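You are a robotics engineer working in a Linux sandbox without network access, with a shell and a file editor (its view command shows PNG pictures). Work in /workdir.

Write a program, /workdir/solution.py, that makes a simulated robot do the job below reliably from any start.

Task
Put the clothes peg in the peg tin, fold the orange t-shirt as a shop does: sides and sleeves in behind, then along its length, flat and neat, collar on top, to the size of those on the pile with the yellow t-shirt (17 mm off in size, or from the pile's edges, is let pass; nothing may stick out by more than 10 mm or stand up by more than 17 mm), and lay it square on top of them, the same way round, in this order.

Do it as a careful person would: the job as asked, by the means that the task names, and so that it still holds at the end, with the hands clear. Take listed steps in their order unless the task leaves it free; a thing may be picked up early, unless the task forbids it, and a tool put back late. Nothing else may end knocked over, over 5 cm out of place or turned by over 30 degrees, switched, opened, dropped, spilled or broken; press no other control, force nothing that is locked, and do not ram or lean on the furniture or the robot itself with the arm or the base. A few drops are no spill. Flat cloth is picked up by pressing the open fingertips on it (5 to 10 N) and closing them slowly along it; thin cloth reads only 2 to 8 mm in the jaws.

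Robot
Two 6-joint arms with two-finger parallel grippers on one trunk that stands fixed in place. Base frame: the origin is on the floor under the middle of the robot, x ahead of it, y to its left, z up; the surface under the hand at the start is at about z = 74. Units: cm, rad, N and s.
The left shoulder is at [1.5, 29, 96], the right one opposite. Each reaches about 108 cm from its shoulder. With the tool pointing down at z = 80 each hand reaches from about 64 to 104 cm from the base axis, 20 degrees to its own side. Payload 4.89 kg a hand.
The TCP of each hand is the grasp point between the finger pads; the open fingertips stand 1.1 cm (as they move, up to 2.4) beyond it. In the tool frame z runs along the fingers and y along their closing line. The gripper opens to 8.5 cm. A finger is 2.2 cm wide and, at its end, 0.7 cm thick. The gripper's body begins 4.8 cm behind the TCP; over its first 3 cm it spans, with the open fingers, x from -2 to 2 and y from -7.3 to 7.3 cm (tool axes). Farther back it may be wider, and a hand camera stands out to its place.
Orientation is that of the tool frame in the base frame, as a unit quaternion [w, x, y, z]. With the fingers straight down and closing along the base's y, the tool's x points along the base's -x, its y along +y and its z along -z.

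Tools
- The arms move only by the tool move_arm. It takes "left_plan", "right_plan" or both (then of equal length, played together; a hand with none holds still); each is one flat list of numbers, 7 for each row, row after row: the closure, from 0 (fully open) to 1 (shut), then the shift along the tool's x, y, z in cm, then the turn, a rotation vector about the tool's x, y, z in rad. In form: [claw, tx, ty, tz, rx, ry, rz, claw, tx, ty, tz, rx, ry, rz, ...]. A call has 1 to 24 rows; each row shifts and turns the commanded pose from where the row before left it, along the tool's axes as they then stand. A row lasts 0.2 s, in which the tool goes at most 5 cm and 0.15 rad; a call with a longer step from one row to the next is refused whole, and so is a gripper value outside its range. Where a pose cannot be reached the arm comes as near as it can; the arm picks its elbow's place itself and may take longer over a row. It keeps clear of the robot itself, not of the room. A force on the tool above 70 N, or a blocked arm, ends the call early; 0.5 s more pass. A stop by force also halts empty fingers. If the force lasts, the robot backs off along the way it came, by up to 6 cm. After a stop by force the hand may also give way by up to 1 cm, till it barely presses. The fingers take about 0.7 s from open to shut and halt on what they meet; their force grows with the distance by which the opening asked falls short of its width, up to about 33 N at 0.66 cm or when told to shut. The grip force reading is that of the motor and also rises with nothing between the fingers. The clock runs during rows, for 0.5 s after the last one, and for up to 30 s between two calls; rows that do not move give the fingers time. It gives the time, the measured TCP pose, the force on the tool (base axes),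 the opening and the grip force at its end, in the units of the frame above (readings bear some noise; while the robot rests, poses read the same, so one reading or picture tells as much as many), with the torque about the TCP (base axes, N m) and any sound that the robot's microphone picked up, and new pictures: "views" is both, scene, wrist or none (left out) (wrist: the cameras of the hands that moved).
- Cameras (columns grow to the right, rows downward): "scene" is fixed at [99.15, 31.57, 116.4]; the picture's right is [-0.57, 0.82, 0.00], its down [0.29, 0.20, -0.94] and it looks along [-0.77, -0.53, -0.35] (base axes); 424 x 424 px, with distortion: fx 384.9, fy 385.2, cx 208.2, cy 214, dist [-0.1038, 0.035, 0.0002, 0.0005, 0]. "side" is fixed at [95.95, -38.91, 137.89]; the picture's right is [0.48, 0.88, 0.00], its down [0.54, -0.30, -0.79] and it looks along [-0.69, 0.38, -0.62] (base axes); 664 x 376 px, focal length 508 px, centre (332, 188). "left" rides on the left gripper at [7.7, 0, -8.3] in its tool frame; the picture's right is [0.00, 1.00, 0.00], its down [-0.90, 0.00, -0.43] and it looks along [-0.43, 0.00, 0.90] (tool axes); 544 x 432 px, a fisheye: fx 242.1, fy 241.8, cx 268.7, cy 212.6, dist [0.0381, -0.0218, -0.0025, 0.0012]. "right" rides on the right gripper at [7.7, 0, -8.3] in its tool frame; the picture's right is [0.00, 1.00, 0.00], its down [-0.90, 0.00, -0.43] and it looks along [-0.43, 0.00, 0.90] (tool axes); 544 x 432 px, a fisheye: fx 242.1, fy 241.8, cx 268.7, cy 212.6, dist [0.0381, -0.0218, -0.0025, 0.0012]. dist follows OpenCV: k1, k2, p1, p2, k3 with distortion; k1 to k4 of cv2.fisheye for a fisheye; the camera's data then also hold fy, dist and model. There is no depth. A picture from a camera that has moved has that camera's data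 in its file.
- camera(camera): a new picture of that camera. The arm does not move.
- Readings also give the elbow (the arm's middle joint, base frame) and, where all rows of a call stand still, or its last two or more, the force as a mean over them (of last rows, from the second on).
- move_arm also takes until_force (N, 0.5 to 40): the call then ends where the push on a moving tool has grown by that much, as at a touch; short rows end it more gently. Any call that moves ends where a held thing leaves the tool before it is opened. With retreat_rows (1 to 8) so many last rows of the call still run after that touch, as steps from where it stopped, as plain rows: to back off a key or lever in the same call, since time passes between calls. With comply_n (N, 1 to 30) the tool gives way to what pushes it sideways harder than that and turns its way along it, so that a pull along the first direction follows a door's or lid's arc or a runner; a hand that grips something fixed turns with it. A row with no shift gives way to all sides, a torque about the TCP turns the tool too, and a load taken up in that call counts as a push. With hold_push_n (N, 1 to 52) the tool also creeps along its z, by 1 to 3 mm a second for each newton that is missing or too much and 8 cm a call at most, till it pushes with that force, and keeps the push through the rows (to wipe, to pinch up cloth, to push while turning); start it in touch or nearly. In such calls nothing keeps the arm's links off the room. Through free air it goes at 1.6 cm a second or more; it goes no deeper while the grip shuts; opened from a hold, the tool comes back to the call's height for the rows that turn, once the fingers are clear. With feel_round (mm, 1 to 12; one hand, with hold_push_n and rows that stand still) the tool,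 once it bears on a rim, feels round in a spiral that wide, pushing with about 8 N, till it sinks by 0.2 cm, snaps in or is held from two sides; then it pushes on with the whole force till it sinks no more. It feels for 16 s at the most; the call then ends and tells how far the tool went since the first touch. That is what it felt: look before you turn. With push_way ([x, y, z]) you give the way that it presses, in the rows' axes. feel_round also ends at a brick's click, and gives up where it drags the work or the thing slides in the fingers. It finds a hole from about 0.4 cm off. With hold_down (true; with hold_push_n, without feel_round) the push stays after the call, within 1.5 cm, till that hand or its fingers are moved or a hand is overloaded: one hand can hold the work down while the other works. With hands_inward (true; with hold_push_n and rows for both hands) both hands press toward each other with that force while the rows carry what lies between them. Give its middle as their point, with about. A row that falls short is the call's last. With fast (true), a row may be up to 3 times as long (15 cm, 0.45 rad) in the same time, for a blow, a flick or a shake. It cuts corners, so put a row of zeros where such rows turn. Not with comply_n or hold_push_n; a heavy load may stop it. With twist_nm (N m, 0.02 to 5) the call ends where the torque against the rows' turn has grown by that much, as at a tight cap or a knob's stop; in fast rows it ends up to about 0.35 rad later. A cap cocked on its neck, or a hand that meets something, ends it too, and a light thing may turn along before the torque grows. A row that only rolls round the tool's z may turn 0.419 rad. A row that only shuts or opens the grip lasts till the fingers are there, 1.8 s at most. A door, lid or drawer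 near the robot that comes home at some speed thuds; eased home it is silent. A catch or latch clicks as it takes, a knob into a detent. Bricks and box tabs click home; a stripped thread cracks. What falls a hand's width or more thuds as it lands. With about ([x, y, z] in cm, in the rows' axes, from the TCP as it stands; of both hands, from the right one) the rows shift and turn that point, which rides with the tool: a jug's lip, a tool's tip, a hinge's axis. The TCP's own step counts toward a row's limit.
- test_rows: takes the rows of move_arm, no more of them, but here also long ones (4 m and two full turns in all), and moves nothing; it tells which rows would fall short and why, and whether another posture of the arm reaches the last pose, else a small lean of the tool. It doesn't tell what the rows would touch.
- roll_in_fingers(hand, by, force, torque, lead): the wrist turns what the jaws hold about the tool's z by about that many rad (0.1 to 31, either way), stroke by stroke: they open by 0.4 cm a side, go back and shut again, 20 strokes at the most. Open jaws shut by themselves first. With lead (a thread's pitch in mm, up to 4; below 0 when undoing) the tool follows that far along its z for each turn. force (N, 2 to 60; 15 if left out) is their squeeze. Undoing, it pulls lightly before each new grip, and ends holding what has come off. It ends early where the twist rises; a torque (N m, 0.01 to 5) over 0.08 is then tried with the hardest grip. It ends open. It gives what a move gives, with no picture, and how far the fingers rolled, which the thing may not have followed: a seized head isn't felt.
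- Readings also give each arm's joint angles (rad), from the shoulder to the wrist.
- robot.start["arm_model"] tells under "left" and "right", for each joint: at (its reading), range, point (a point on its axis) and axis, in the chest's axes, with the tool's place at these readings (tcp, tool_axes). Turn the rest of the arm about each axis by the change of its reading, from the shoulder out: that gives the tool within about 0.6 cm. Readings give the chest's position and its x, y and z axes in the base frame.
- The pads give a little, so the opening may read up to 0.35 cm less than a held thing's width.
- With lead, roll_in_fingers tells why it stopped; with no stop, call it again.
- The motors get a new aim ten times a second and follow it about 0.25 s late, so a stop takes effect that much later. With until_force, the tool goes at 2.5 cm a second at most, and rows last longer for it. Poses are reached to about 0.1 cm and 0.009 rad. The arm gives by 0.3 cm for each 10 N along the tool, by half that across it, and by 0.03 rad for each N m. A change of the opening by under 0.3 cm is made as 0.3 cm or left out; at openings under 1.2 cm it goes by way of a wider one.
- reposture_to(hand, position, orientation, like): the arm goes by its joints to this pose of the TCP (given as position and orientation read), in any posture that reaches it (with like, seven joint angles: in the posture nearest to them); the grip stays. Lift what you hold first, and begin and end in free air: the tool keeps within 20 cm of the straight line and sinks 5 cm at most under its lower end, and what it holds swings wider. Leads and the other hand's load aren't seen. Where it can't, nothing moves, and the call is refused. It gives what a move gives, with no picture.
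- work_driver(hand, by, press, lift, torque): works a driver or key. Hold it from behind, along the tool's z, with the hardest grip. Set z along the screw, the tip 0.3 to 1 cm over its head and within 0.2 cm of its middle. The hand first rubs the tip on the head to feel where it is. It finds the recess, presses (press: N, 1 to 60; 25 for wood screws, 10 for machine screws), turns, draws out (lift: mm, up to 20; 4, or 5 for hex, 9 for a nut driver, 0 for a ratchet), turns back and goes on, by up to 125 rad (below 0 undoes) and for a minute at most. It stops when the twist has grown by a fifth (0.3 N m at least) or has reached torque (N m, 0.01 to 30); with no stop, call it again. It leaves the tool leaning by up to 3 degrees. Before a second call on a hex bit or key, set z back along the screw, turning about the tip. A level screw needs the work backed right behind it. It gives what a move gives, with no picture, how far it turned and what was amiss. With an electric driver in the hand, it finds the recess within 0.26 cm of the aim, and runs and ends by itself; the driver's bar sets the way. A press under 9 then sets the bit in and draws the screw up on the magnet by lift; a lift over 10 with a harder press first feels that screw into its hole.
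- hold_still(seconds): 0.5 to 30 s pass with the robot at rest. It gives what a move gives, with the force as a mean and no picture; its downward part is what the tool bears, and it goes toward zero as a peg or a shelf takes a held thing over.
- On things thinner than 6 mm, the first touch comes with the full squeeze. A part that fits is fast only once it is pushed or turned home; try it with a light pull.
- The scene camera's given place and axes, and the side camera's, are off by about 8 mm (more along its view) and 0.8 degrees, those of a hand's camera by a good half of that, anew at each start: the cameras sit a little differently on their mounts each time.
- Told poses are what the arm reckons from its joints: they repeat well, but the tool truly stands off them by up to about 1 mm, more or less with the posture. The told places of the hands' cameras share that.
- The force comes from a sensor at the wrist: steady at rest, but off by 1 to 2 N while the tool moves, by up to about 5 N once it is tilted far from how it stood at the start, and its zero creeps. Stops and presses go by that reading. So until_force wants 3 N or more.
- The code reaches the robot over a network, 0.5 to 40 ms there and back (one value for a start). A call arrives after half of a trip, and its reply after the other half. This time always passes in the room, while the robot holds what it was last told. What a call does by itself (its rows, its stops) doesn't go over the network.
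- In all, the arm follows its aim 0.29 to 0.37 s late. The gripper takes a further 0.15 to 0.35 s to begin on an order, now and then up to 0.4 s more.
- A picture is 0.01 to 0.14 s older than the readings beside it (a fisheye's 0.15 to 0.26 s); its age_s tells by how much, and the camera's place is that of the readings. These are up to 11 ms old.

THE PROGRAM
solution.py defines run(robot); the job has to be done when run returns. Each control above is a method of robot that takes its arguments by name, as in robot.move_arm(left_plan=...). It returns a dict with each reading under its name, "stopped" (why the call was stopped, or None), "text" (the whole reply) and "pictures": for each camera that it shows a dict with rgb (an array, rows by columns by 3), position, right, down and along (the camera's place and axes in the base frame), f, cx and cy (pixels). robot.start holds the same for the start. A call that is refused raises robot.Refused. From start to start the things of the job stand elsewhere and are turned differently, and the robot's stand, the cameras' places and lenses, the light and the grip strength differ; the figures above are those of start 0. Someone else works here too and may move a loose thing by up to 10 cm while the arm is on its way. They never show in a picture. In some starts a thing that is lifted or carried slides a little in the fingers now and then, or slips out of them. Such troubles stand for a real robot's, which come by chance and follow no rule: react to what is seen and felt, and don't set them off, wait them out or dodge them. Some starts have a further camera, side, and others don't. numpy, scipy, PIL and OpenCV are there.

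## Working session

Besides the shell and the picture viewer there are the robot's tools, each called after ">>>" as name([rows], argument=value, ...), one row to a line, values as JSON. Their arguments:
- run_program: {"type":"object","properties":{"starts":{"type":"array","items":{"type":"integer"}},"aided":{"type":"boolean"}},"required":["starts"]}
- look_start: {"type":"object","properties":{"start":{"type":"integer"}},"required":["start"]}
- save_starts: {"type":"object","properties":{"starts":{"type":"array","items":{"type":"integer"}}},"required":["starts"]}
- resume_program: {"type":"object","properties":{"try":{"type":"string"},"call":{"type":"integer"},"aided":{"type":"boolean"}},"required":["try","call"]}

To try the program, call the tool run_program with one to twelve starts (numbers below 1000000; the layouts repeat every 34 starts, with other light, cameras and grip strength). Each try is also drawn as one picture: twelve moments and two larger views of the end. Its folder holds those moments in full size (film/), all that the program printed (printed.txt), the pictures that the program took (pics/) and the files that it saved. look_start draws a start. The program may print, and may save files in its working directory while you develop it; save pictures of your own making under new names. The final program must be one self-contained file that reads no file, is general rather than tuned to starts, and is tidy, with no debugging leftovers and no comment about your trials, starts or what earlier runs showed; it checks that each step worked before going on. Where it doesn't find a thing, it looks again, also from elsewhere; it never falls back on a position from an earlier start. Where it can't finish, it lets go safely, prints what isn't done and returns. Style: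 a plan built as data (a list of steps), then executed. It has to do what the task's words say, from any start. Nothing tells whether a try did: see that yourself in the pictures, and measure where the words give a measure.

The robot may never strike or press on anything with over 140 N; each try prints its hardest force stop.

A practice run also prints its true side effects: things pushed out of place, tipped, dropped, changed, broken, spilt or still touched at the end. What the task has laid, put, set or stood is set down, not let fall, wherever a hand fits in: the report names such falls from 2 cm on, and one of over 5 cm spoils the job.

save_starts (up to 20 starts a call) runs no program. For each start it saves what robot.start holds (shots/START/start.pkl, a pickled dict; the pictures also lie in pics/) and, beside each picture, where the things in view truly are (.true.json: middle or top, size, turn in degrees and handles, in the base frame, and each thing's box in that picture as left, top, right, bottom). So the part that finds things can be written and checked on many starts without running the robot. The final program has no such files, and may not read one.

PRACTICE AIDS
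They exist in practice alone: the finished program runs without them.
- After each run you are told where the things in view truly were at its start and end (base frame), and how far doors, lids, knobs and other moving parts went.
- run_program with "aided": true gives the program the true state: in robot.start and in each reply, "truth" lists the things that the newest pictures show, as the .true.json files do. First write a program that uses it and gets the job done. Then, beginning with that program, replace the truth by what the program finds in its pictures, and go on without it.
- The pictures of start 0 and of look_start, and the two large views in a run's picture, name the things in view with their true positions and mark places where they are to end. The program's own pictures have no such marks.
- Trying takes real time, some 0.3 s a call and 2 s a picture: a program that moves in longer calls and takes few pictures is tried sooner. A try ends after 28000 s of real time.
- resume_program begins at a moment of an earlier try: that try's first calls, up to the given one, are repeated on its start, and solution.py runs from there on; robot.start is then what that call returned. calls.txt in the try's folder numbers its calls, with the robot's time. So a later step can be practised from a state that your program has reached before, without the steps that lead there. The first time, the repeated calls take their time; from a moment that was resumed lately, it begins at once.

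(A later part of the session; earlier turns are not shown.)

View /workdir/dev/m.jpg

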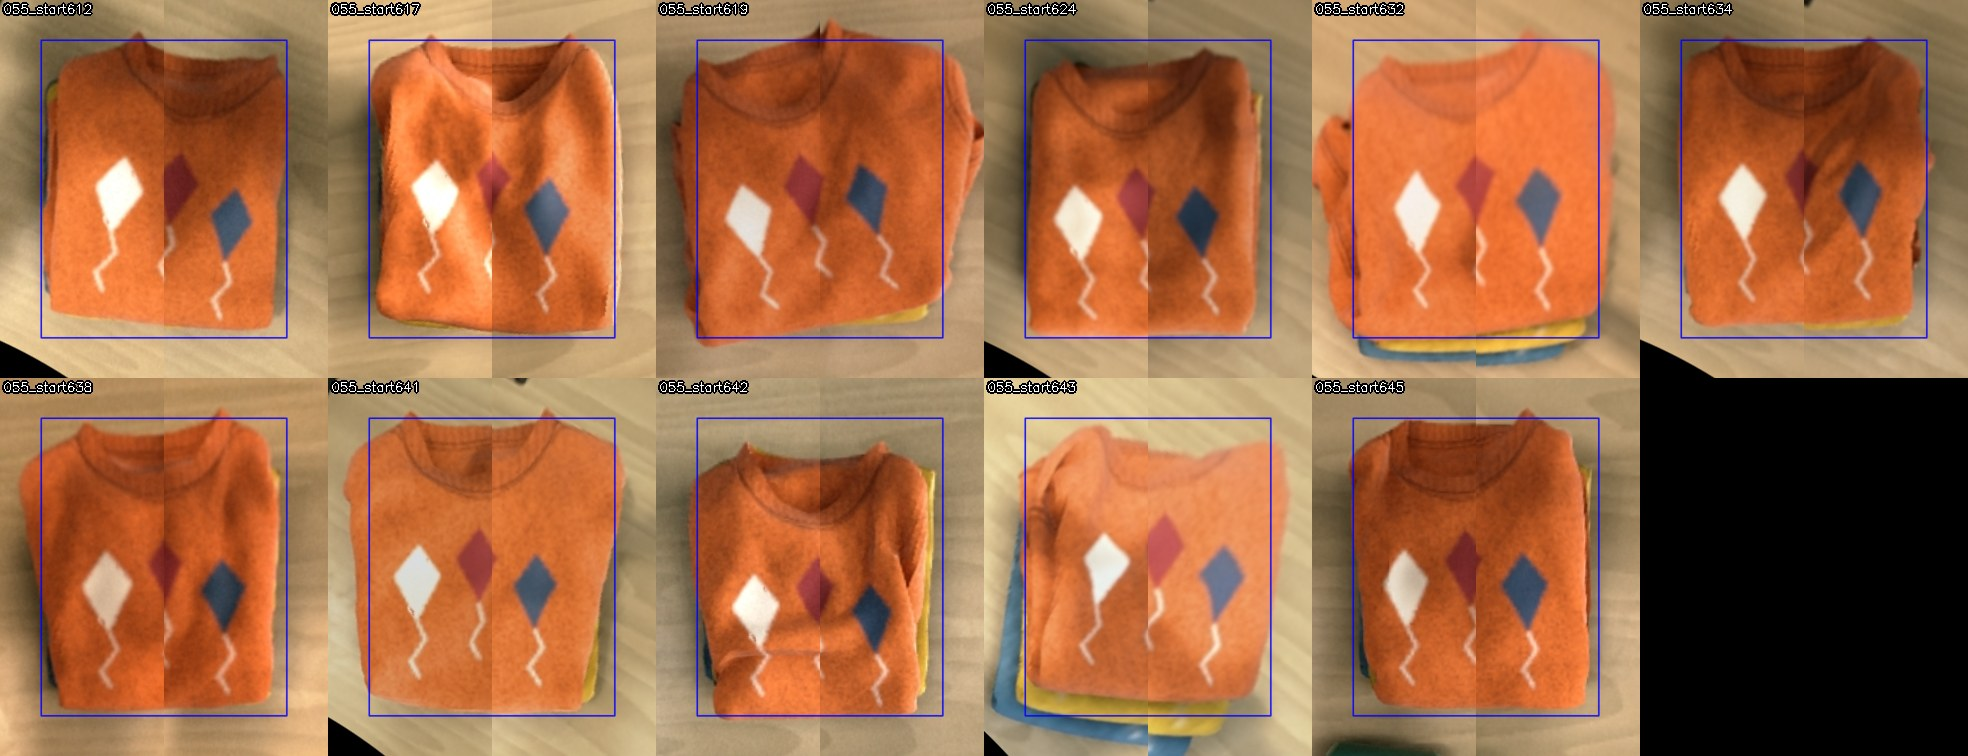

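```bash
cd /workdir && wc -l src/*.py && ls runs | tail -30 && cat src/f_steps.py
```

```text
  289 src/a_arms.py
  200 src/b_pictures.py
  211 src/c_finding.py
  136 src/d_handling.py
  152 src/e_table.py
  559 src/f_steps.py
 1547 total
053_start561
053_start563
053_start565
053_start568
053_start569
053_start573
054_start581
054_start582
054_start585
054_start588
054_start589
054_start591
054_start592
054_start595
054_start596
054_start600
054_start601
054_start605
055_start612
055_start615
055_start617
055_start619
055_start624
055_start632
055_start634
055_start638
055_start641
055_start642
055_start643
055_start645


# ---------------------------------------------------------------- the table and the peg

def survey(bench):
    """Looks the table over with both hand cameras, sets them right against each other and finds the things."""
    def shirt_in(view):
        shape = find_shirt(bench.colours(view, Grid(bench.shirt, 60, 2), TABLE + 3), bench.shirt)
        return shape and shape.centre

    found = [centre for centre in (shirt_in(bench.view(hand)) for hand in HANDS) if centre is not None]
    bench.shirt = min(found, key=lambda centre: norm(centre - bench.shirt)) if found else bench.search(shirt_in, bench.shirt, "orange shirt")
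    stations = [("left", (2, 26), 48, 0), ("left", (0, 8), 34, -100), ("left", (4, 6), 44, 60),
                ("right", (-2, 6), 46, 85), ("right", (12, -16), 48, 0), ("right", (0, -14), 32, -90)]
    pictures = [(hand, bench.look(hand, bench.shirt + offset, height, yaw).picture) for hand, offset, height, yaw in stations]
    bench.mounts = calibrated_mounts(pictures, bench.shirt)
    views = [View(picture, bench.mounts[hand]) for hand, picture in pictures]
    bench.shirt = next(centre for centre in (*map(shirt_in, views[3:]), bench.shirt) if centre is not None)
    bench.edge = find_edge(views, bench.shirt)

    def sought(finder, z, what):
        grid = Grid(bench.edge.world((25, 15)), 42, 4)
        return (finder([bench.colours(view, grid, z) for view in views[:4]])
                or bench.search(lambda view: finder([bench.colours(view, grid, z)]), bench.edge.world((20, 22)), what))

    bench.pile = sought(find_pile, TABLE + 3.4, "pile")
    bench.tin = sought(lambda plans: next(filter(None, map(find_tin, plans)), None), TABLE + 3, "peg tin")
    bench.peg = sought(lambda plans: find_peg(plans, (bench.shirt + bench.tin.origin) / 2), TABLE + 1, "clothes peg")
    bench.map_table(views)


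def tin_in(bench, view):
    return find_tin(bench.colours(view, Grid(bench.tin.origin, 24, 5), TABLE + 3.5))


def peg_is_in_tin(bench):
    def finder(view):
        tin = tin_in(bench, view)
        if tin is None:
            return None
        bench.tin = tin
        colours = bench.colours(view, Grid(tin.origin, 6, 6), TABLE + 1.4)
        wood = (colours.red > -0.2) & (colours.yellow > -0.05) & (norm(colours.grid.places - tin.origin) < 4.6)
        return colours.grid.area(colours.grid.opened(wood, 0.2)) > 3

    return bench.search(finder, bench.tin.origin, "peg tin", 28)


def take_peg(bench):
    """Picks the peg up, after a last look from close above it; gives the hand that holds it."""
    arms = bench.arms

    def finder(view):
        return find_peg([bench.colours(view, Grid(bench.peg.origin, 24, 6), TABLE + 1)], bench.peg.origin)

    bench.peg = bench.search(finder, bench.peg.origin, "clothes peg", 32, "left")
    for _ in range(4):
        hand = "left" if norm(bench.peg.origin - SHOULDER["left"][:2]) < 88 else "right"
        yaw = (bench.peg.angle + 110) % 180 - 110
        arms.travel({hand: (*reachable(hand, at(bench.peg.origin, TABLE + 11), pointing_down(yaw)), 4.4),
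                     OTHER[hand]: bench.parked(OTHER[hand], bench.peg.origin)}, rest=1)
        aimed, seen = bench.peg, finder(bench.view(hand))
        bench.peg = seen or bench.search(finder, aimed.origin, "clothes peg", 32)
        if seen and norm(seen.origin - aimed.origin) < 1.5:
            break
    else:
        raise Trouble("the clothes peg does not show in one place")
    bench.refuge = bench.peg.origin, 10
    axes = pointing_down(yaw + (bench.peg.angle - yaw + 90) % 180 - 90)
    arms.move({hand: [reachable(hand, at(bench.peg.origin, TABLE + 3), axes)]})
    arms.move({hand: [(at(bench.peg.origin, TABLE + 0.35),)]}, until_force=8)
    arms.move({hand: [(None, None, 0.0)]})
    if not 0.9 < arms.width(hand) < 2.4:
        let_go(arms, {hand: (0, 0)}, 4.4)
        raise Trouble("the peg is not in the jaws")
    arms.move({hand: [(arms.tip(hand) + 9 * UP,)]})
    return hand


def put_peg_in_tin(bench):
    """Sets the peg down on the tin's floor, from corner to corner."""
    arms = bench.arms
    if peg_is_in_tin(bench):
        return
    hand = take_peg(bench)
    for _ in range(4):
        aimed = bench.tin
        seen = (tin_in(bench, bench.look(hand, aimed.origin, 27, -15 * SIDE[hand], None, park=False))
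                or tin_in(bench, bench.look(hand, aimed.origin, 45, 0, None, park=False)))
        if seen is None:
            raise Trouble("the peg tin is not to be seen")
        bench.tin = seen
        if norm(seen.origin - aimed.origin) < 2.5:
            break
    axes = pointing_down((bench.tin.angle + 15 * SIDE[hand]) % 90 - 45 - 15 * SIDE[hand])
    arms.move({hand: [reachable(hand, at(bench.tin.origin, z), axes) for z in (TABLE + 8, TABLE + 5)]})
    arms.move({hand: [(at(bench.tin.origin, TABLE + 0.85),)]}, until_force=5)
    if arms.tip(hand)[2] > TABLE + 2.2:
        raise Trouble("the peg does not get down into the tin")
    let_go(arms, {hand: (0, 0)}, 3.4)


# ---------------------------------------------------------------- spreading the shirt

def loose_end(shape):
    """A bite at the corner of the cloth that sticks out farthest, along its more open side."""
    rays = shape.outline - shape.centre
    corner = np.argmax(norm(rays) + 0.15 * rays @ heading(-60))
    tip = shape.outline[corner]
    sides = []
    for way in (1, -1):
        run = np.roll(shape.outline, -corner, 0)[::way]
        near, far = (run[np.argmax(norm(run - tip) * (np.arange(len(run)) > 0) > cm)] for cm in (4, 6.5))
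        along = unit(near - tip)
        sides.append((norm(far - shape.centre), Bite(tip + 4.0 * along + 1.9 * way * across(along), -along, -40)))
    return max(sides, key=lambda side: side[0])[1]


def drag_along(arms, line, twist):
    """Lets the shirt hang from the right hand, twisted so that its far sleeve lands last in line, and draws it out on the table."""
    arms.travel({"right": reachable("right", at(line.world((8, 0)), TABLE + 50), pointing_down(line.angle + twist))}, rest=3)
    arms.move({"right": [reachable("right", at(line.world((ahead, 0)), TABLE + height), pointing_down(line.angle + share * twist))
                         for ahead, height, share in ((0, 43.5, 1), (21.5, 23, 0.7), (43, 3.5, 0))]})
    check_held(arms, ["right"])


def stretch_out(bench, bite, twist):
    """Draws the shirt out by a bite, takes the end that trails, and lays it down taut over the table's edge."""
    arms = bench.arms
    line = bench.room_for([(-4, 13), (10, 14), (25, 12), (45, 4)], [Task(["left"], (0, 7), ASIDE), Task(["right"], (43, 0), None)],
                          [], (-90, -80, -70), (2, 4))
    pinch(arms, {"right": bite}, 4.2, bench.pile.top - TABLE + 0.4 if bench.clearance(bite.anchor) < 1 else 0.2)
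    arms.move({"right": [reachable("right", at(arms.tip("right"), TABLE + 24), arms.axes("right"))]})
    drag_along(arms, line, twist)
    view = bench.look("left", line.world((-3, 3)), 40, line.angle, park=False)
    trail = find_shirt(bench.colours(view, Grid(line.origin, 26, 6), TABLE + 0.8), line.world((8, 0)))
    if trail is None:
        raise Trouble("the trailing end of the shirt is not to be seen")
    inward = np.sign(twist) * line.left
    end = trail.outline[np.argmin(trail.outline @ (line.ahead + 0.35 * inward))]
    pinch(arms, {"left": Bite(end + 2.3 * line.ahead + 2.0 * inward, -inward, line.angle)}, 4.2)

    lay = bench.room_for([(0, 17), (16, 17), (22, 24), (28, 23), (39, 19)], [], [Hold(0, 21, 38), Hold(37, 15, 1.5)],
                         (0, 5, -5, 10), (-4, -4))
    span = Span(arms)
    span.half = min(span.half, 20.4)
    span.move([(span.frame, TABLE + 22), (lay.moved(8), TABLE + 38), (lay, TABLE + 38)])
    span.tauten(21.8)
    span.move([(lay, TABLE + 30), (lay.moved(13), TABLE + 26), (lay.moved(28), TABLE + 11.6)])
    span.half = min(span.half, 15)
    span.move([(lay.moved(37), TABLE + 1.5)])
    let_go(arms, dict.fromkeys(HANDS, (0, 0)), 4.2)
    bench.shirt = lay.world((24, 0))


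def lay_by_hem(bench, shape, hem):
    """Lifts the shirt by both corners of its hem and lays it where the hands can fold it."""
    arms = bench.arms
    tasks = [Task(HANDS, (40, 15 * way), ASIDE) for way in (1, -1)]
    holds = [Hold(-2, 14.5, 45.5), Hold(40, 14.5, 1), Hold(41.5, 6, 1, AHEAD), Hold(0.5, 6, 2), Hold(18.5, 6.5, 1, AHEAD)]
    lay = bench.room_for([NECK_POINT, SHOULDER_POINT, (11, 22), (18, 24), (20, BODY_HALF), (43.3, BODY_HALF)], tasks,
                         holds, (0, -10, -5, *range(5, 71, 5)), (2, 20), [(-4, 18), (11, 19)])
    upright = np.sign(hem.left[1])
    bites = {}
    for hand in HANDS:
        way = upright * SIDE[hand]
        side = hem.local(shape.edge(hem.world((-4, 0)), way * hem.left))[1] - way * 1.4
        anchor = shape.edge(hem.world((-8, side)), hem.ahead) - 2.2 * hem.ahead
        bites[hand] = Bite(anchor, hem.ahead, bearing(upright * hem.ahead) - lay.angle - 1)
    pinch(arms, bites, 3.2)
    span = Span(arms)
    hang = lay.moved(-2)
    span.move([(Frame(span.frame.origin - 4 * hem.ahead, span.frame.angle), TABLE + 8), (hang.moved(14), TABLE + 31),
               (hang.moved(4), TABLE + 45.5), (hang, TABLE + 45.5)])
    span.tauten(BODY_HALF + 1)
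    span.half -= 0.6
    span.move([(hang, TABLE + 39), (lay.moved(34), TABLE + 6), (lay.moved(40.3), TABLE + 0.7)], rest=1)
    let_go(arms, dict.fromkeys(HANDS, 3 * lay.ahead))
    bench.shirt = lay.world((21, 0))


def spread_shirt(bench):
    """Brings the shirt to lie flat and face down, with its hem away from the robot."""
    lays, twists = 0, itertools.cycle((60, -60))
    for _ in range(7):
        shape = bench.see_shirt()
        axis, hem = find_flat_shirt(shape), find_hem(shape)
        if lays and axis is not None and not shape.face_up:
            bench.axis = axis
            return
        lays = lays + 1 if hem is not None and lays < 2 else 0
        if lays:
            lay_by_hem(bench, shape, hem)
        elif bench.axis and shape.grid.area(shape.mask) < 600:   # folded up: it falls open when taken by its top layer
            stretch_out(bench, Bite(shape.centre, heading(-90), 0), next(twists))
        else:
            stretch_out(bench, loose_end(shape), next(twists))
        bench.axis = None
    raise Trouble("the shirt does not get flat")


# ---------------------------------------------------------------- folding

def fold_over(bench, anchor, outward, crease, draw, height):
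    """Pinches an edge and lays it over a crease so far beside the shirt's middle line, drawn toward the collar by so much."""
    arms, axis = bench.arms, bench.axis
    hand = bench.nearer_hand(anchor)
    arms.travel({OTHER[hand]: bench.parked(OTHER[hand], axis.world((20, 0)))})
    pinch(arms, {hand: Bite(anchor, outward, axis.angle)}, 2.8)
    along, aside = axis.local(anchor)
    target = axis.world((along - draw, 2 * crease - aside))
    middle, spoke = (anchor + target) / 2, (anchor - target) / 2
    yaw = yaw_of(arms.axes(hand))
    mirror = yaw + (2 * (axis.angle - yaw) + 90) % 180 - 90
    arms.move({hand: [reachable(hand, at(middle + spoke * np.cos(angle), TABLE + np.interp(angle, (0, np.pi), (0.6, height))
                                         + 0.9 * norm(spoke) * np.sin(angle)), pointing_down(yaw if angle < 1.5 else mirror))
                      for angle in np.radians([30, 60, 90, 120, 150, 180])]}, step=3, rest=1)
    check_held(arms, [hand])
    return hand


def fold_side(bench, way):
    """Folds a side in by its corner of the hem."""
    axis, shape = bench.axis, bench.see_shirt()
    outward = way * axis.left
    anchor = shape.edge(axis.world((SHIRT_LENGTH - 3, 0)), outward) - 2.0 * outward
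    anchor = shape.edge(anchor - 8 * axis.ahead, axis.ahead) - 2.4 * axis.ahead
    hand = fold_over(bench, anchor, outward, way * (bench.pile.width / 2 - 1.35), -0.3, 1.1)
    let_go(bench.arms, {hand: -1.5 * outward}, rise=0.3)


def fold_sleeve(bench, way, inset, height):
    """Folds a sleeve in by its outer edge, near the armpit's end of it, and draws it on till the shoulder is narrow enough."""
    arms, axis, shape = bench.arms, bench.axis, bench.see_shirt()
    local = axis.local(shape.outline) * (1, way)
    local = local[local[:, 0] < 25]
    reach = local[:, 1].max()
    inset += np.interp(reach, (19, 21), (0.6, 0))   # a sleeve whose cuff is turned over unrolls a little on the way
    station = np.clip(local[local[:, 1] > reach - 4.5, 0].max() - 3.3, 11, 16.5)
    ends = [shape.edge(axis.world((station + shift, 0)), way * axis.left) for shift in (-1.2, 0, 1.2)]
    outward = unit(way * axis.left + np.clip(way * (ends[0] - ends[2]) @ axis.left / 2.4, -0.2, 0.4) * axis.ahead)
    half = bench.pile.width / 2
    hand = fold_over(bench, ends[1] - 2.0 * outward, outward, way * (half - inset), 1.4, height)
    middle = axis.world((8, 4 * way))
    shoulder = find_shirt(bench.colours(bench.view(hand), Grid(middle, 16, 6), TABLE + 1.6), middle)
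    excess = shoulder and (way * axis.local(shoulder.outline)[:, 1])[axis.local(shoulder.outline)[:, 0] < 11].max() - (half - 0.3)
    pull = min(excess or 0, 1.0, way * axis.local(arms.tip(hand)[:2])[1] + half - 2.4)
    if pull > 0.2:
        arms.move({hand: [(arms.tip(hand) - at(pull * way * axis.left, 0),)]}, step=2)
    let_go(arms, {hand: -1.5 * way * axis.left}, rise=0.3)


def folded_in(bench, way, stations, spare):
    """Whether a side of the shirt is no wider than the pile, with so much to spare, at stations along it."""
    reach = half_widths(bench.see_shirt(TABLE + 0.8), bench.axis, stations, [way])
    return bench.pile.width / 2 - 4.5 < reach.min() and reach.max() < bench.pile.width / 2 + spare


side_is_in = partial(folded_in, stations=(38, 40), spare=1.2)
sleeve_is_in = partial(folded_in, stations=range(5, 40, 2), spare=2.0)


def twin_bites(anchors, axis):
    """Bites for both hands at the far end of something that lies along an axis, with their cameras outward."""
    return {hand: Bite(anchors[hand], axis.ahead, axis.angle - 90 * SIDE[hand]) for hand in HANDS}


def fold_length(bench):
    """Takes the hem in both hands and lays it over to the collar."""
    arms = bench.arms
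    shape = bench.see_shirt(TABLE + 0.9)
    axis = straightened(shape, bench.axis, (7, 10, 13, 16, 30, 34, 38))
    axis = axis.moved(axis.local(shape.outline)[:, 0].min() - NECK_POINT[0])
    aside = max(half_widths(shape, axis, [SHIRT_LENGTH - 2.5]).mean() - 2.2, 4.6)
    anchors = {hand: shape.edge(axis.world((30, SIDE[hand] * aside)), axis.ahead) - 2.0 * axis.ahead for hand in HANDS}
    pinch(arms, twin_bites(anchors, axis), 3.2, 0.3)
    span = Span(arms, rigid=True)
    span.half = norm(anchors["left"] - anchors["right"]) / 2 + 0.2
    radius = axis.local(span.frame.origin)[0] / 2
    span.move([(axis.moved(radius + radius * np.cos(angle)), TABLE + 1.5 + 0.6 * radius * np.sin(angle))
               for angle in np.radians([30, 60, 90, 120, 150])] + [(axis, TABLE + 1.8)], step=3.5, rest=1)
    let_go(arms, dict.fromkeys(HANDS, -2.5 * axis.ahead))
    bench.axis, bench.shirt = axis, axis.world((10, 0))


def bounds(shape, frame):
    """The least and the greatest coordinates of a silhouette in a frame."""
    local = frame.local(shape.outline)
    return np.array([local.min(0), local.max(0)])


PACKET_STATIONS = 4, 7, 10, 13, 15


def has_pile_size(bench):
    """Whether the packet has about the pile's size; its loose ends only fall in line once it hangs from the hands."""
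    shape = bench.see_shirt(TABLE + 1.1)
    size = np.ptp(bounds(shape, straightened(shape, bench.axis, PACKET_STATIONS)), axis=0)
    return (np.abs(size - (bench.pile.length, bench.pile.width)) < 4.5).all()


# ---------------------------------------------------------------- the pile

def shortfall(pile):
    """The shift that brings the pile's far corners within the reach of both hands."""
    spokes = [SHOULDER[hand][:2] - pile.frame.world((11.5, 6.5 * SIDE[hand])) for hand in HANDS]
    spoke = max(spokes, key=norm)
    return unit(spoke) * max(0, norm(spoke) - 107.6)


def pile_in_reach(bench):
    return norm(shortfall(bench.pile)) < 1.0


def draw_pile_near(bench):
    """Where the pile stands too far off, slides it nearer under the fingertips."""
    bench.see_pile()
    if pile_in_reach(bench):
        return
    arms, pile, shift = bench.arms, bench.pile, shortfall(bench.pile)
    bench.pile_home = bench.pile_home or pile.frame
    hand = bench.nearer_hand(pile.frame.origin)
    spot = pile.frame.origin + unit(shift) * np.clip(norm(pile.frame.origin - SHOULDER[hand][:2]) - 96, 1, 8)
    tip, axes = reachable(hand, at(spot, pile.top + 3), pointing_down(bearing(outward_of(hand, spot))))
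    arms.travel({hand: (*reachable(hand, tip + 4 * UP, axes), 7.0), OTHER[hand]: bench.parked(OTHER[hand], spot)})
    arms.move({hand: [(tip, axes)]})
    arms.move({hand: [(at(spot, pile.top - 2.5),)]}, step=0.5, until_force=10)
    arms.move({hand: [(arms.tip(hand) - 0.25 * UP,), (arms.tip(hand) + at(shift + 2.5 * unit(shift), -0.25),)]}, step=0.8)
    arms.move({hand: [(arms.tip(hand) + 8 * UP,)]})
    bench.pile = pile._replace(frame=Frame(pile.frame.origin + shift, pile.frame.angle))
    bench.see_pile()


def pile_is_home(bench):
    return bench.pile_home is None or norm(bench.pile.frame.origin - bench.pile_home.origin) < 3.8


def put_pile_back(bench):
    """Pushes the pile to where it stood, with both fingertips low down on one of its sides."""
    if pile_is_home(bench):
        return
    arms, pile = bench.arms, bench.pile
    covered = norm(bench.shirt - pile.frame.origin) < 8
    before = bench.see_shirt(pile.top + 1.6).centre if covered else None
    shift = bench.pile_home.origin - pile.frame.origin
    shift -= 1.5 * unit(shift)
    half = np.array([pile.length, pile.width]) / 2
    ray = pile.frame.local(pile.frame.origin - shift) / half
    face = np.abs(ray) == np.abs(ray).max()
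    inward = unit(pile.frame.origin - pile.frame.world(ray * face))
    contact = pile.frame.world(np.where(face, np.sign(ray), np.clip(ray / np.abs(ray).max(), -0.55, 0.55)) * half) - 1.2 * inward
    hand = bench.nearer_hand(contact)
    axes = leaned(pointing_down(bearing(inward)), 22, inward)

    def pose(offset, height):
        return reachable(hand, at(contact + offset, TABLE + height), axes)

    arms.travel({hand: (*pose(-3 * inward, 14), 4.5), OTHER[hand]: bench.parked(OTHER[hand], pile.frame.origin)})
    arms.move({hand: [pose(-3 * inward, 7)]})
    arms.move({hand: [pose(-3 * inward, 0.7), pose(0, 0.7), pose(shift / 2, 0.7), pose(shift, 0.7)]}, until_force=20)
    arms.move({hand: [reachable(hand, arms.tip(hand) + at(-2.5 * inward, height), axes) for height in (0, 12)]})
    bench.pile = pile._replace(frame=Frame(pile.frame.origin + shift, pile.frame.angle))
    if covered:
        bench.shirt = bench.pile.frame.origin
        bench.pile = pile._replace(frame=Frame(pile.frame.origin + bench.see_shirt(pile.top + 1.6).centre - before, pile.frame.angle))
    else:
        bench.see_pile()


def slant_over(pile, hand):
    """How far the fingers have to swing to the pile's left for the hand to get over its far end."""
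    axes = reachable(hand, at(pile.frame.world((10, 6.5 * SIDE[hand])), pile.top + 19), pointing_down(0))[1]
    return np.clip(np.degrees(np.arcsin(axes[:2, 2] @ pile.frame.left)), -24, 24)


def landed_aside(bench):
    """How far the end of the packet that has come down on the pile lies to the left of the pile's middle line."""
    frame, sides = bench.pile.frame, []
    for hand in HANDS:
        grid = Grid(frame.world((7, 5 * SIDE[hand])), 11, 8)
        cloth = max(grid.blobs(bench.colours(bench.view(hand), grid, bench.pile.top + 0.7).cloth(), 20), key=np.sum, default=False)
        local = frame.local(grid.places)
        landed = SIDE[hand] * local[cloth & (local[..., 0] > 2.5), 1]
        sides.append(np.percentile(landed, 99) if len(landed) else 0)
    return (sides[0] - sides[1]) / 2 - 0.2 if all(5 < side < 14 for side in sides) else 0


def lift_packet(bench):
    """Lifts the packet by its fold, well within its sides; gives the hands' span, its length and how far left of its middle it is held."""
    arms = bench.arms
    shape = bench.see_shirt(TABLE + 1.1)
    axis = straightened(shape, bench.axis, PACKET_STATIONS)
    if abs(bench.axis.local(axis.world((12, 0)))[1]) < 1.5:
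        axis = bench.axis
    fold = np.mean([axis.local(shape.edge(axis.world((10, aside)), axis.ahead))[0] for aside in (-5, 0, 5)])
    left, right = np.minimum(half_widths(shape, axis, (fold - 3.5, fold - 2)).min(0) - 2.3, 6.5)
    half, off_centre = max((left + right) / 2, 4.8), (left - right) / 2
    grip = axis.moved(fold - 3.5, off_centre)
    bites = twin_bites({hand: grip.world((0, half * SIDE[hand])) for hand in HANDS}, axis)
    pinch(arms, {hand: bite._replace(swing=slant_over(bench.pile, hand) * axis.left) for hand, bite in bites.items()}, 5.0, 0.4)
    span = Span(arms, rigid=True)
    span.half = half + 0.15
    span.move([(grip.moved(-1.5), TABLE + 7), (grip.moved(-10.5), TABLE + 18), (grip.moved(-13.5), TABLE + 22),
               (grip.moved(-11.5), TABLE + 27)], step=3.5)
    return span, fold - bounds(shape, axis)[0, 0] + 1.3, off_centre


def lay_on_pile(bench):
    """Lays the hanging packet on the pile toward the robot, which turns it face up; if it comes down aside, it is lifted again."""
    span, length, shift = lift_packet(bench)
    hanging, touching, halfway = (length / 2, length - 1.5), (length / 2 - 2.5, length - 6), (length / 2 - 10.5, length - 13.8)

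    def stations(*points):
        """Points over the pile, on a line that is shifted to the left at the collar, and less so at the fold."""
        line = bench.pile.frame.moved(0, 0.6 * shift, np.degrees(0.8 * shift / length))
        return [(line.moved(ahead), bench.pile.top + height) for ahead, height in points]

    for _ in range(3):
        span.move(stations(hanging), step=4, rest=1)
        seen = bench.pile_in(bench.view("left"))
        if seen is None or norm(seen.frame.origin - bench.pile.frame.origin) < 2:
            break
        bench.pile = seen
    for tries_left in (2, 1, 0):
        span.move(stations(touching, halfway), step=3, rest=1)
        aside = landed_aside(bench)
        if abs(aside) < 0.7 or not tries_left:
            break
        span.move(stations(touching, hanging), step=3)
        shift -= aside
        span.move(stations(hanging), step=0.5, rest=3)
    span.move(stations((7.0 - length / 2, 3.8), (3.8 - length / 2, 1.1)), step=3, rest=1)
    let_go(bench.arms, dict.fromkeys(HANDS, -3.5 * bench.pile.frame.ahead), rise=0.3)
    bench.shirt = bench.pile.frame.origin


def on_pile_within(bench, slack):
    """Whether the shirt lies face up with each of its edges so near to the pile's."""
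    shape = bench.see_shirt(bench.pile.top + 1.6)
    off = bounds(shape, bench.pile.frame) - np.outer((-1, 1), half_size(bench.pile))
    return shape.face_up and np.abs(off).max() < slack


lies_on_pile = partial(on_pile_within, slack=6.0)
lies_square = partial(on_pile_within, slack=1.9)


def relief(bench):
    """Places on the packet, short of its rim and its neck, and their heights."""
    centre = bench.pile.frame.origin
    views = [bench.look(bench.nearer_hand(centre), centre + (0, aside), 31) for aside in (-6, 6)]
    grid = Grid(centre, 17, 8)
    shape = find_shirt(bench.colours(views[0], grid, bench.pile.top + 2), centre)
    if shape is None:
        raise Trouble("the shirt is not on the pile")
    neck = bench.pile.frame.world((bench.pile.length / 2, 0))
    inside = (shape.depths > 1.6) & (norm(grid.places - neck) > 5.5)
    heights = height_map(views, grid, bench.pile.top + np.arange(0, 6.5, 0.1)) * (shape.depths > 0.6)
    return grid.places[inside], ndimage.grey_opening(heights, 2 * grid.per_cm)[inside]


def pat_flat(bench):
    """Presses the highest parts of the packet down with the fingertips."""
    arms, hand = bench.arms, bench.nearer_hand(bench.pile.frame.origin)
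    axes = pointing_down(bench.pile.frame.angle)
    for enough in (0.5, 0.8):
        places, heights = relief(bench)
        lofts = heights - np.median(heights)
        if np.percentile(lofts, 99) < enough:
            return
        for _ in range(4):
            if lofts.max() < 0.5:
                break
            spot = places[lofts > lofts.max() - 0.15]
            spot = spot[np.argmin(norm(spot - np.median(spot, 0)))]
            above = reachable(hand, at(spot, heights.max() + 1.5), axes)
            arms.travel({hand: (above[0] + 2 * UP, above[1], 1.4)})
            arms.move({hand: [above]})
            arms.move({hand: [(at(spot, bench.pile.top + 0.8),)]}, step=0.5, until_force=6)
            arms.move({hand: [(above[0] + 2 * UP,)]}, step=2)
            lofts[norm(places - spot) < 4] = 0


# ---------------------------------------------------------------- the plan

def set_down(bench):
    """Lays whatever the hands hold down on the table, and opens them."""
    arms, (place, height) = bench.arms, bench.refuge
    carrier = next(filter(arms.holds, HANDS[::-1]), None)
    for hand in HANDS:
        if hand != carrier:
            let_go(arms, {hand: (0, 0)}, 4.2)
            arms.travel({hand: bench.parked(hand, place)})
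    if carrier:
        axes = pointing_down(yaw_of(arms.axes(carrier)))
        arms.move({carrier: [reachable(carrier, at(xy, TABLE + z), axes)
                             for xy, z in ((arms.tip(carrier), height), (place, height), (place, 6))]})
        arms.move({carrier: [(at(place, TABLE + 0.4),)]}, until_force=4)
        let_go(arms, {carrier: (0, 0)}, 4.2)


# A step's action is followed by its check, if it has one. Each time that either fails, the next of the step's remedies
# names the step to go on from; when none is left, the plan is given up.
Step = namedtuple("Step", "aim action check remedies")
AGAIN = None
SPREAD = "spread the shirt face down"
PLAN = [
    Step("find the things on the table", survey, None, [AGAIN]),
    Step("put the peg in the tin", put_peg_in_tin, peg_is_in_tin, [AGAIN] * 5),
    Step(SPREAD, spread_shirt, None, [AGAIN]),
    Step("fold the right side in", partial(fold_side, way=-1), partial(side_is_in, way=-1), [AGAIN, SPREAD]),
    Step("fold the left side in", partial(fold_side, way=1), partial(side_is_in, way=1), [AGAIN, SPREAD]),
    Step("fold the left sleeve in", partial(fold_sleeve, way=1, inset=0.8, height=1.2), partial(sleeve_is_in, way=1), [AGAIN, SPREAD]),
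    Step("fold the right sleeve in", partial(fold_sleeve, way=-1, inset=1.35, height=1.9), partial(sleeve_is_in, way=-1), [AGAIN, SPREAD]),
    Step("fold the shirt along its length", fold_length, has_pile_size, [SPREAD]),
    Step("bring the pile within reach", draw_pile_near, pile_in_reach, [AGAIN] * 3),
    Step("lay the shirt on the pile", lay_on_pile, lies_on_pile, [SPREAD]),
    Step("have the shirt lie flat and square", pat_flat, lies_square, []),
]
CLEARING_UP = [
    Step("leave the pile where it stood", put_pile_back, pile_is_home, [AGAIN] * 2),
]


def succeeds(bench, aim, action, check=None):
    """Does an action and checks it; one that only missed its hold is repeated at once."""
    for _ in range(3):
        try:
            action(bench)
            if check and not check(bench):
                raise Trouble("the result is not as it should be")
            return True
        except Trouble as trouble:
            print(f"Could not {aim}: {trouble}.")
            if not isinstance(trouble, Missed):
                break
    return False


def carry_out(bench, plan):
    """Goes through the steps of a plan; gives the aims that it did not get to."""
    aims, remedies = [step.aim for step in plan], [list(step.remedies) for step in plan]
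    index = 0
    while index < len(plan):
        aim, action, check, _ = plan[index]
        if succeeds(bench, aim, action, check):
            index += 1
            continue
        succeeds(bench, "set down what the hands hold", set_down)
        if not remedies[index]:
            break
        index = aims.index(remedies[index].pop(0) or aim)
    return aims[index:]


def run(robot):
    bench = Bench(robot)
    undone = carry_out(bench, PLAN) + carry_out(bench, CLEARING_UP)
    print("Not done: " + "; ".join(undone) + "." if undone else "Done.")
```

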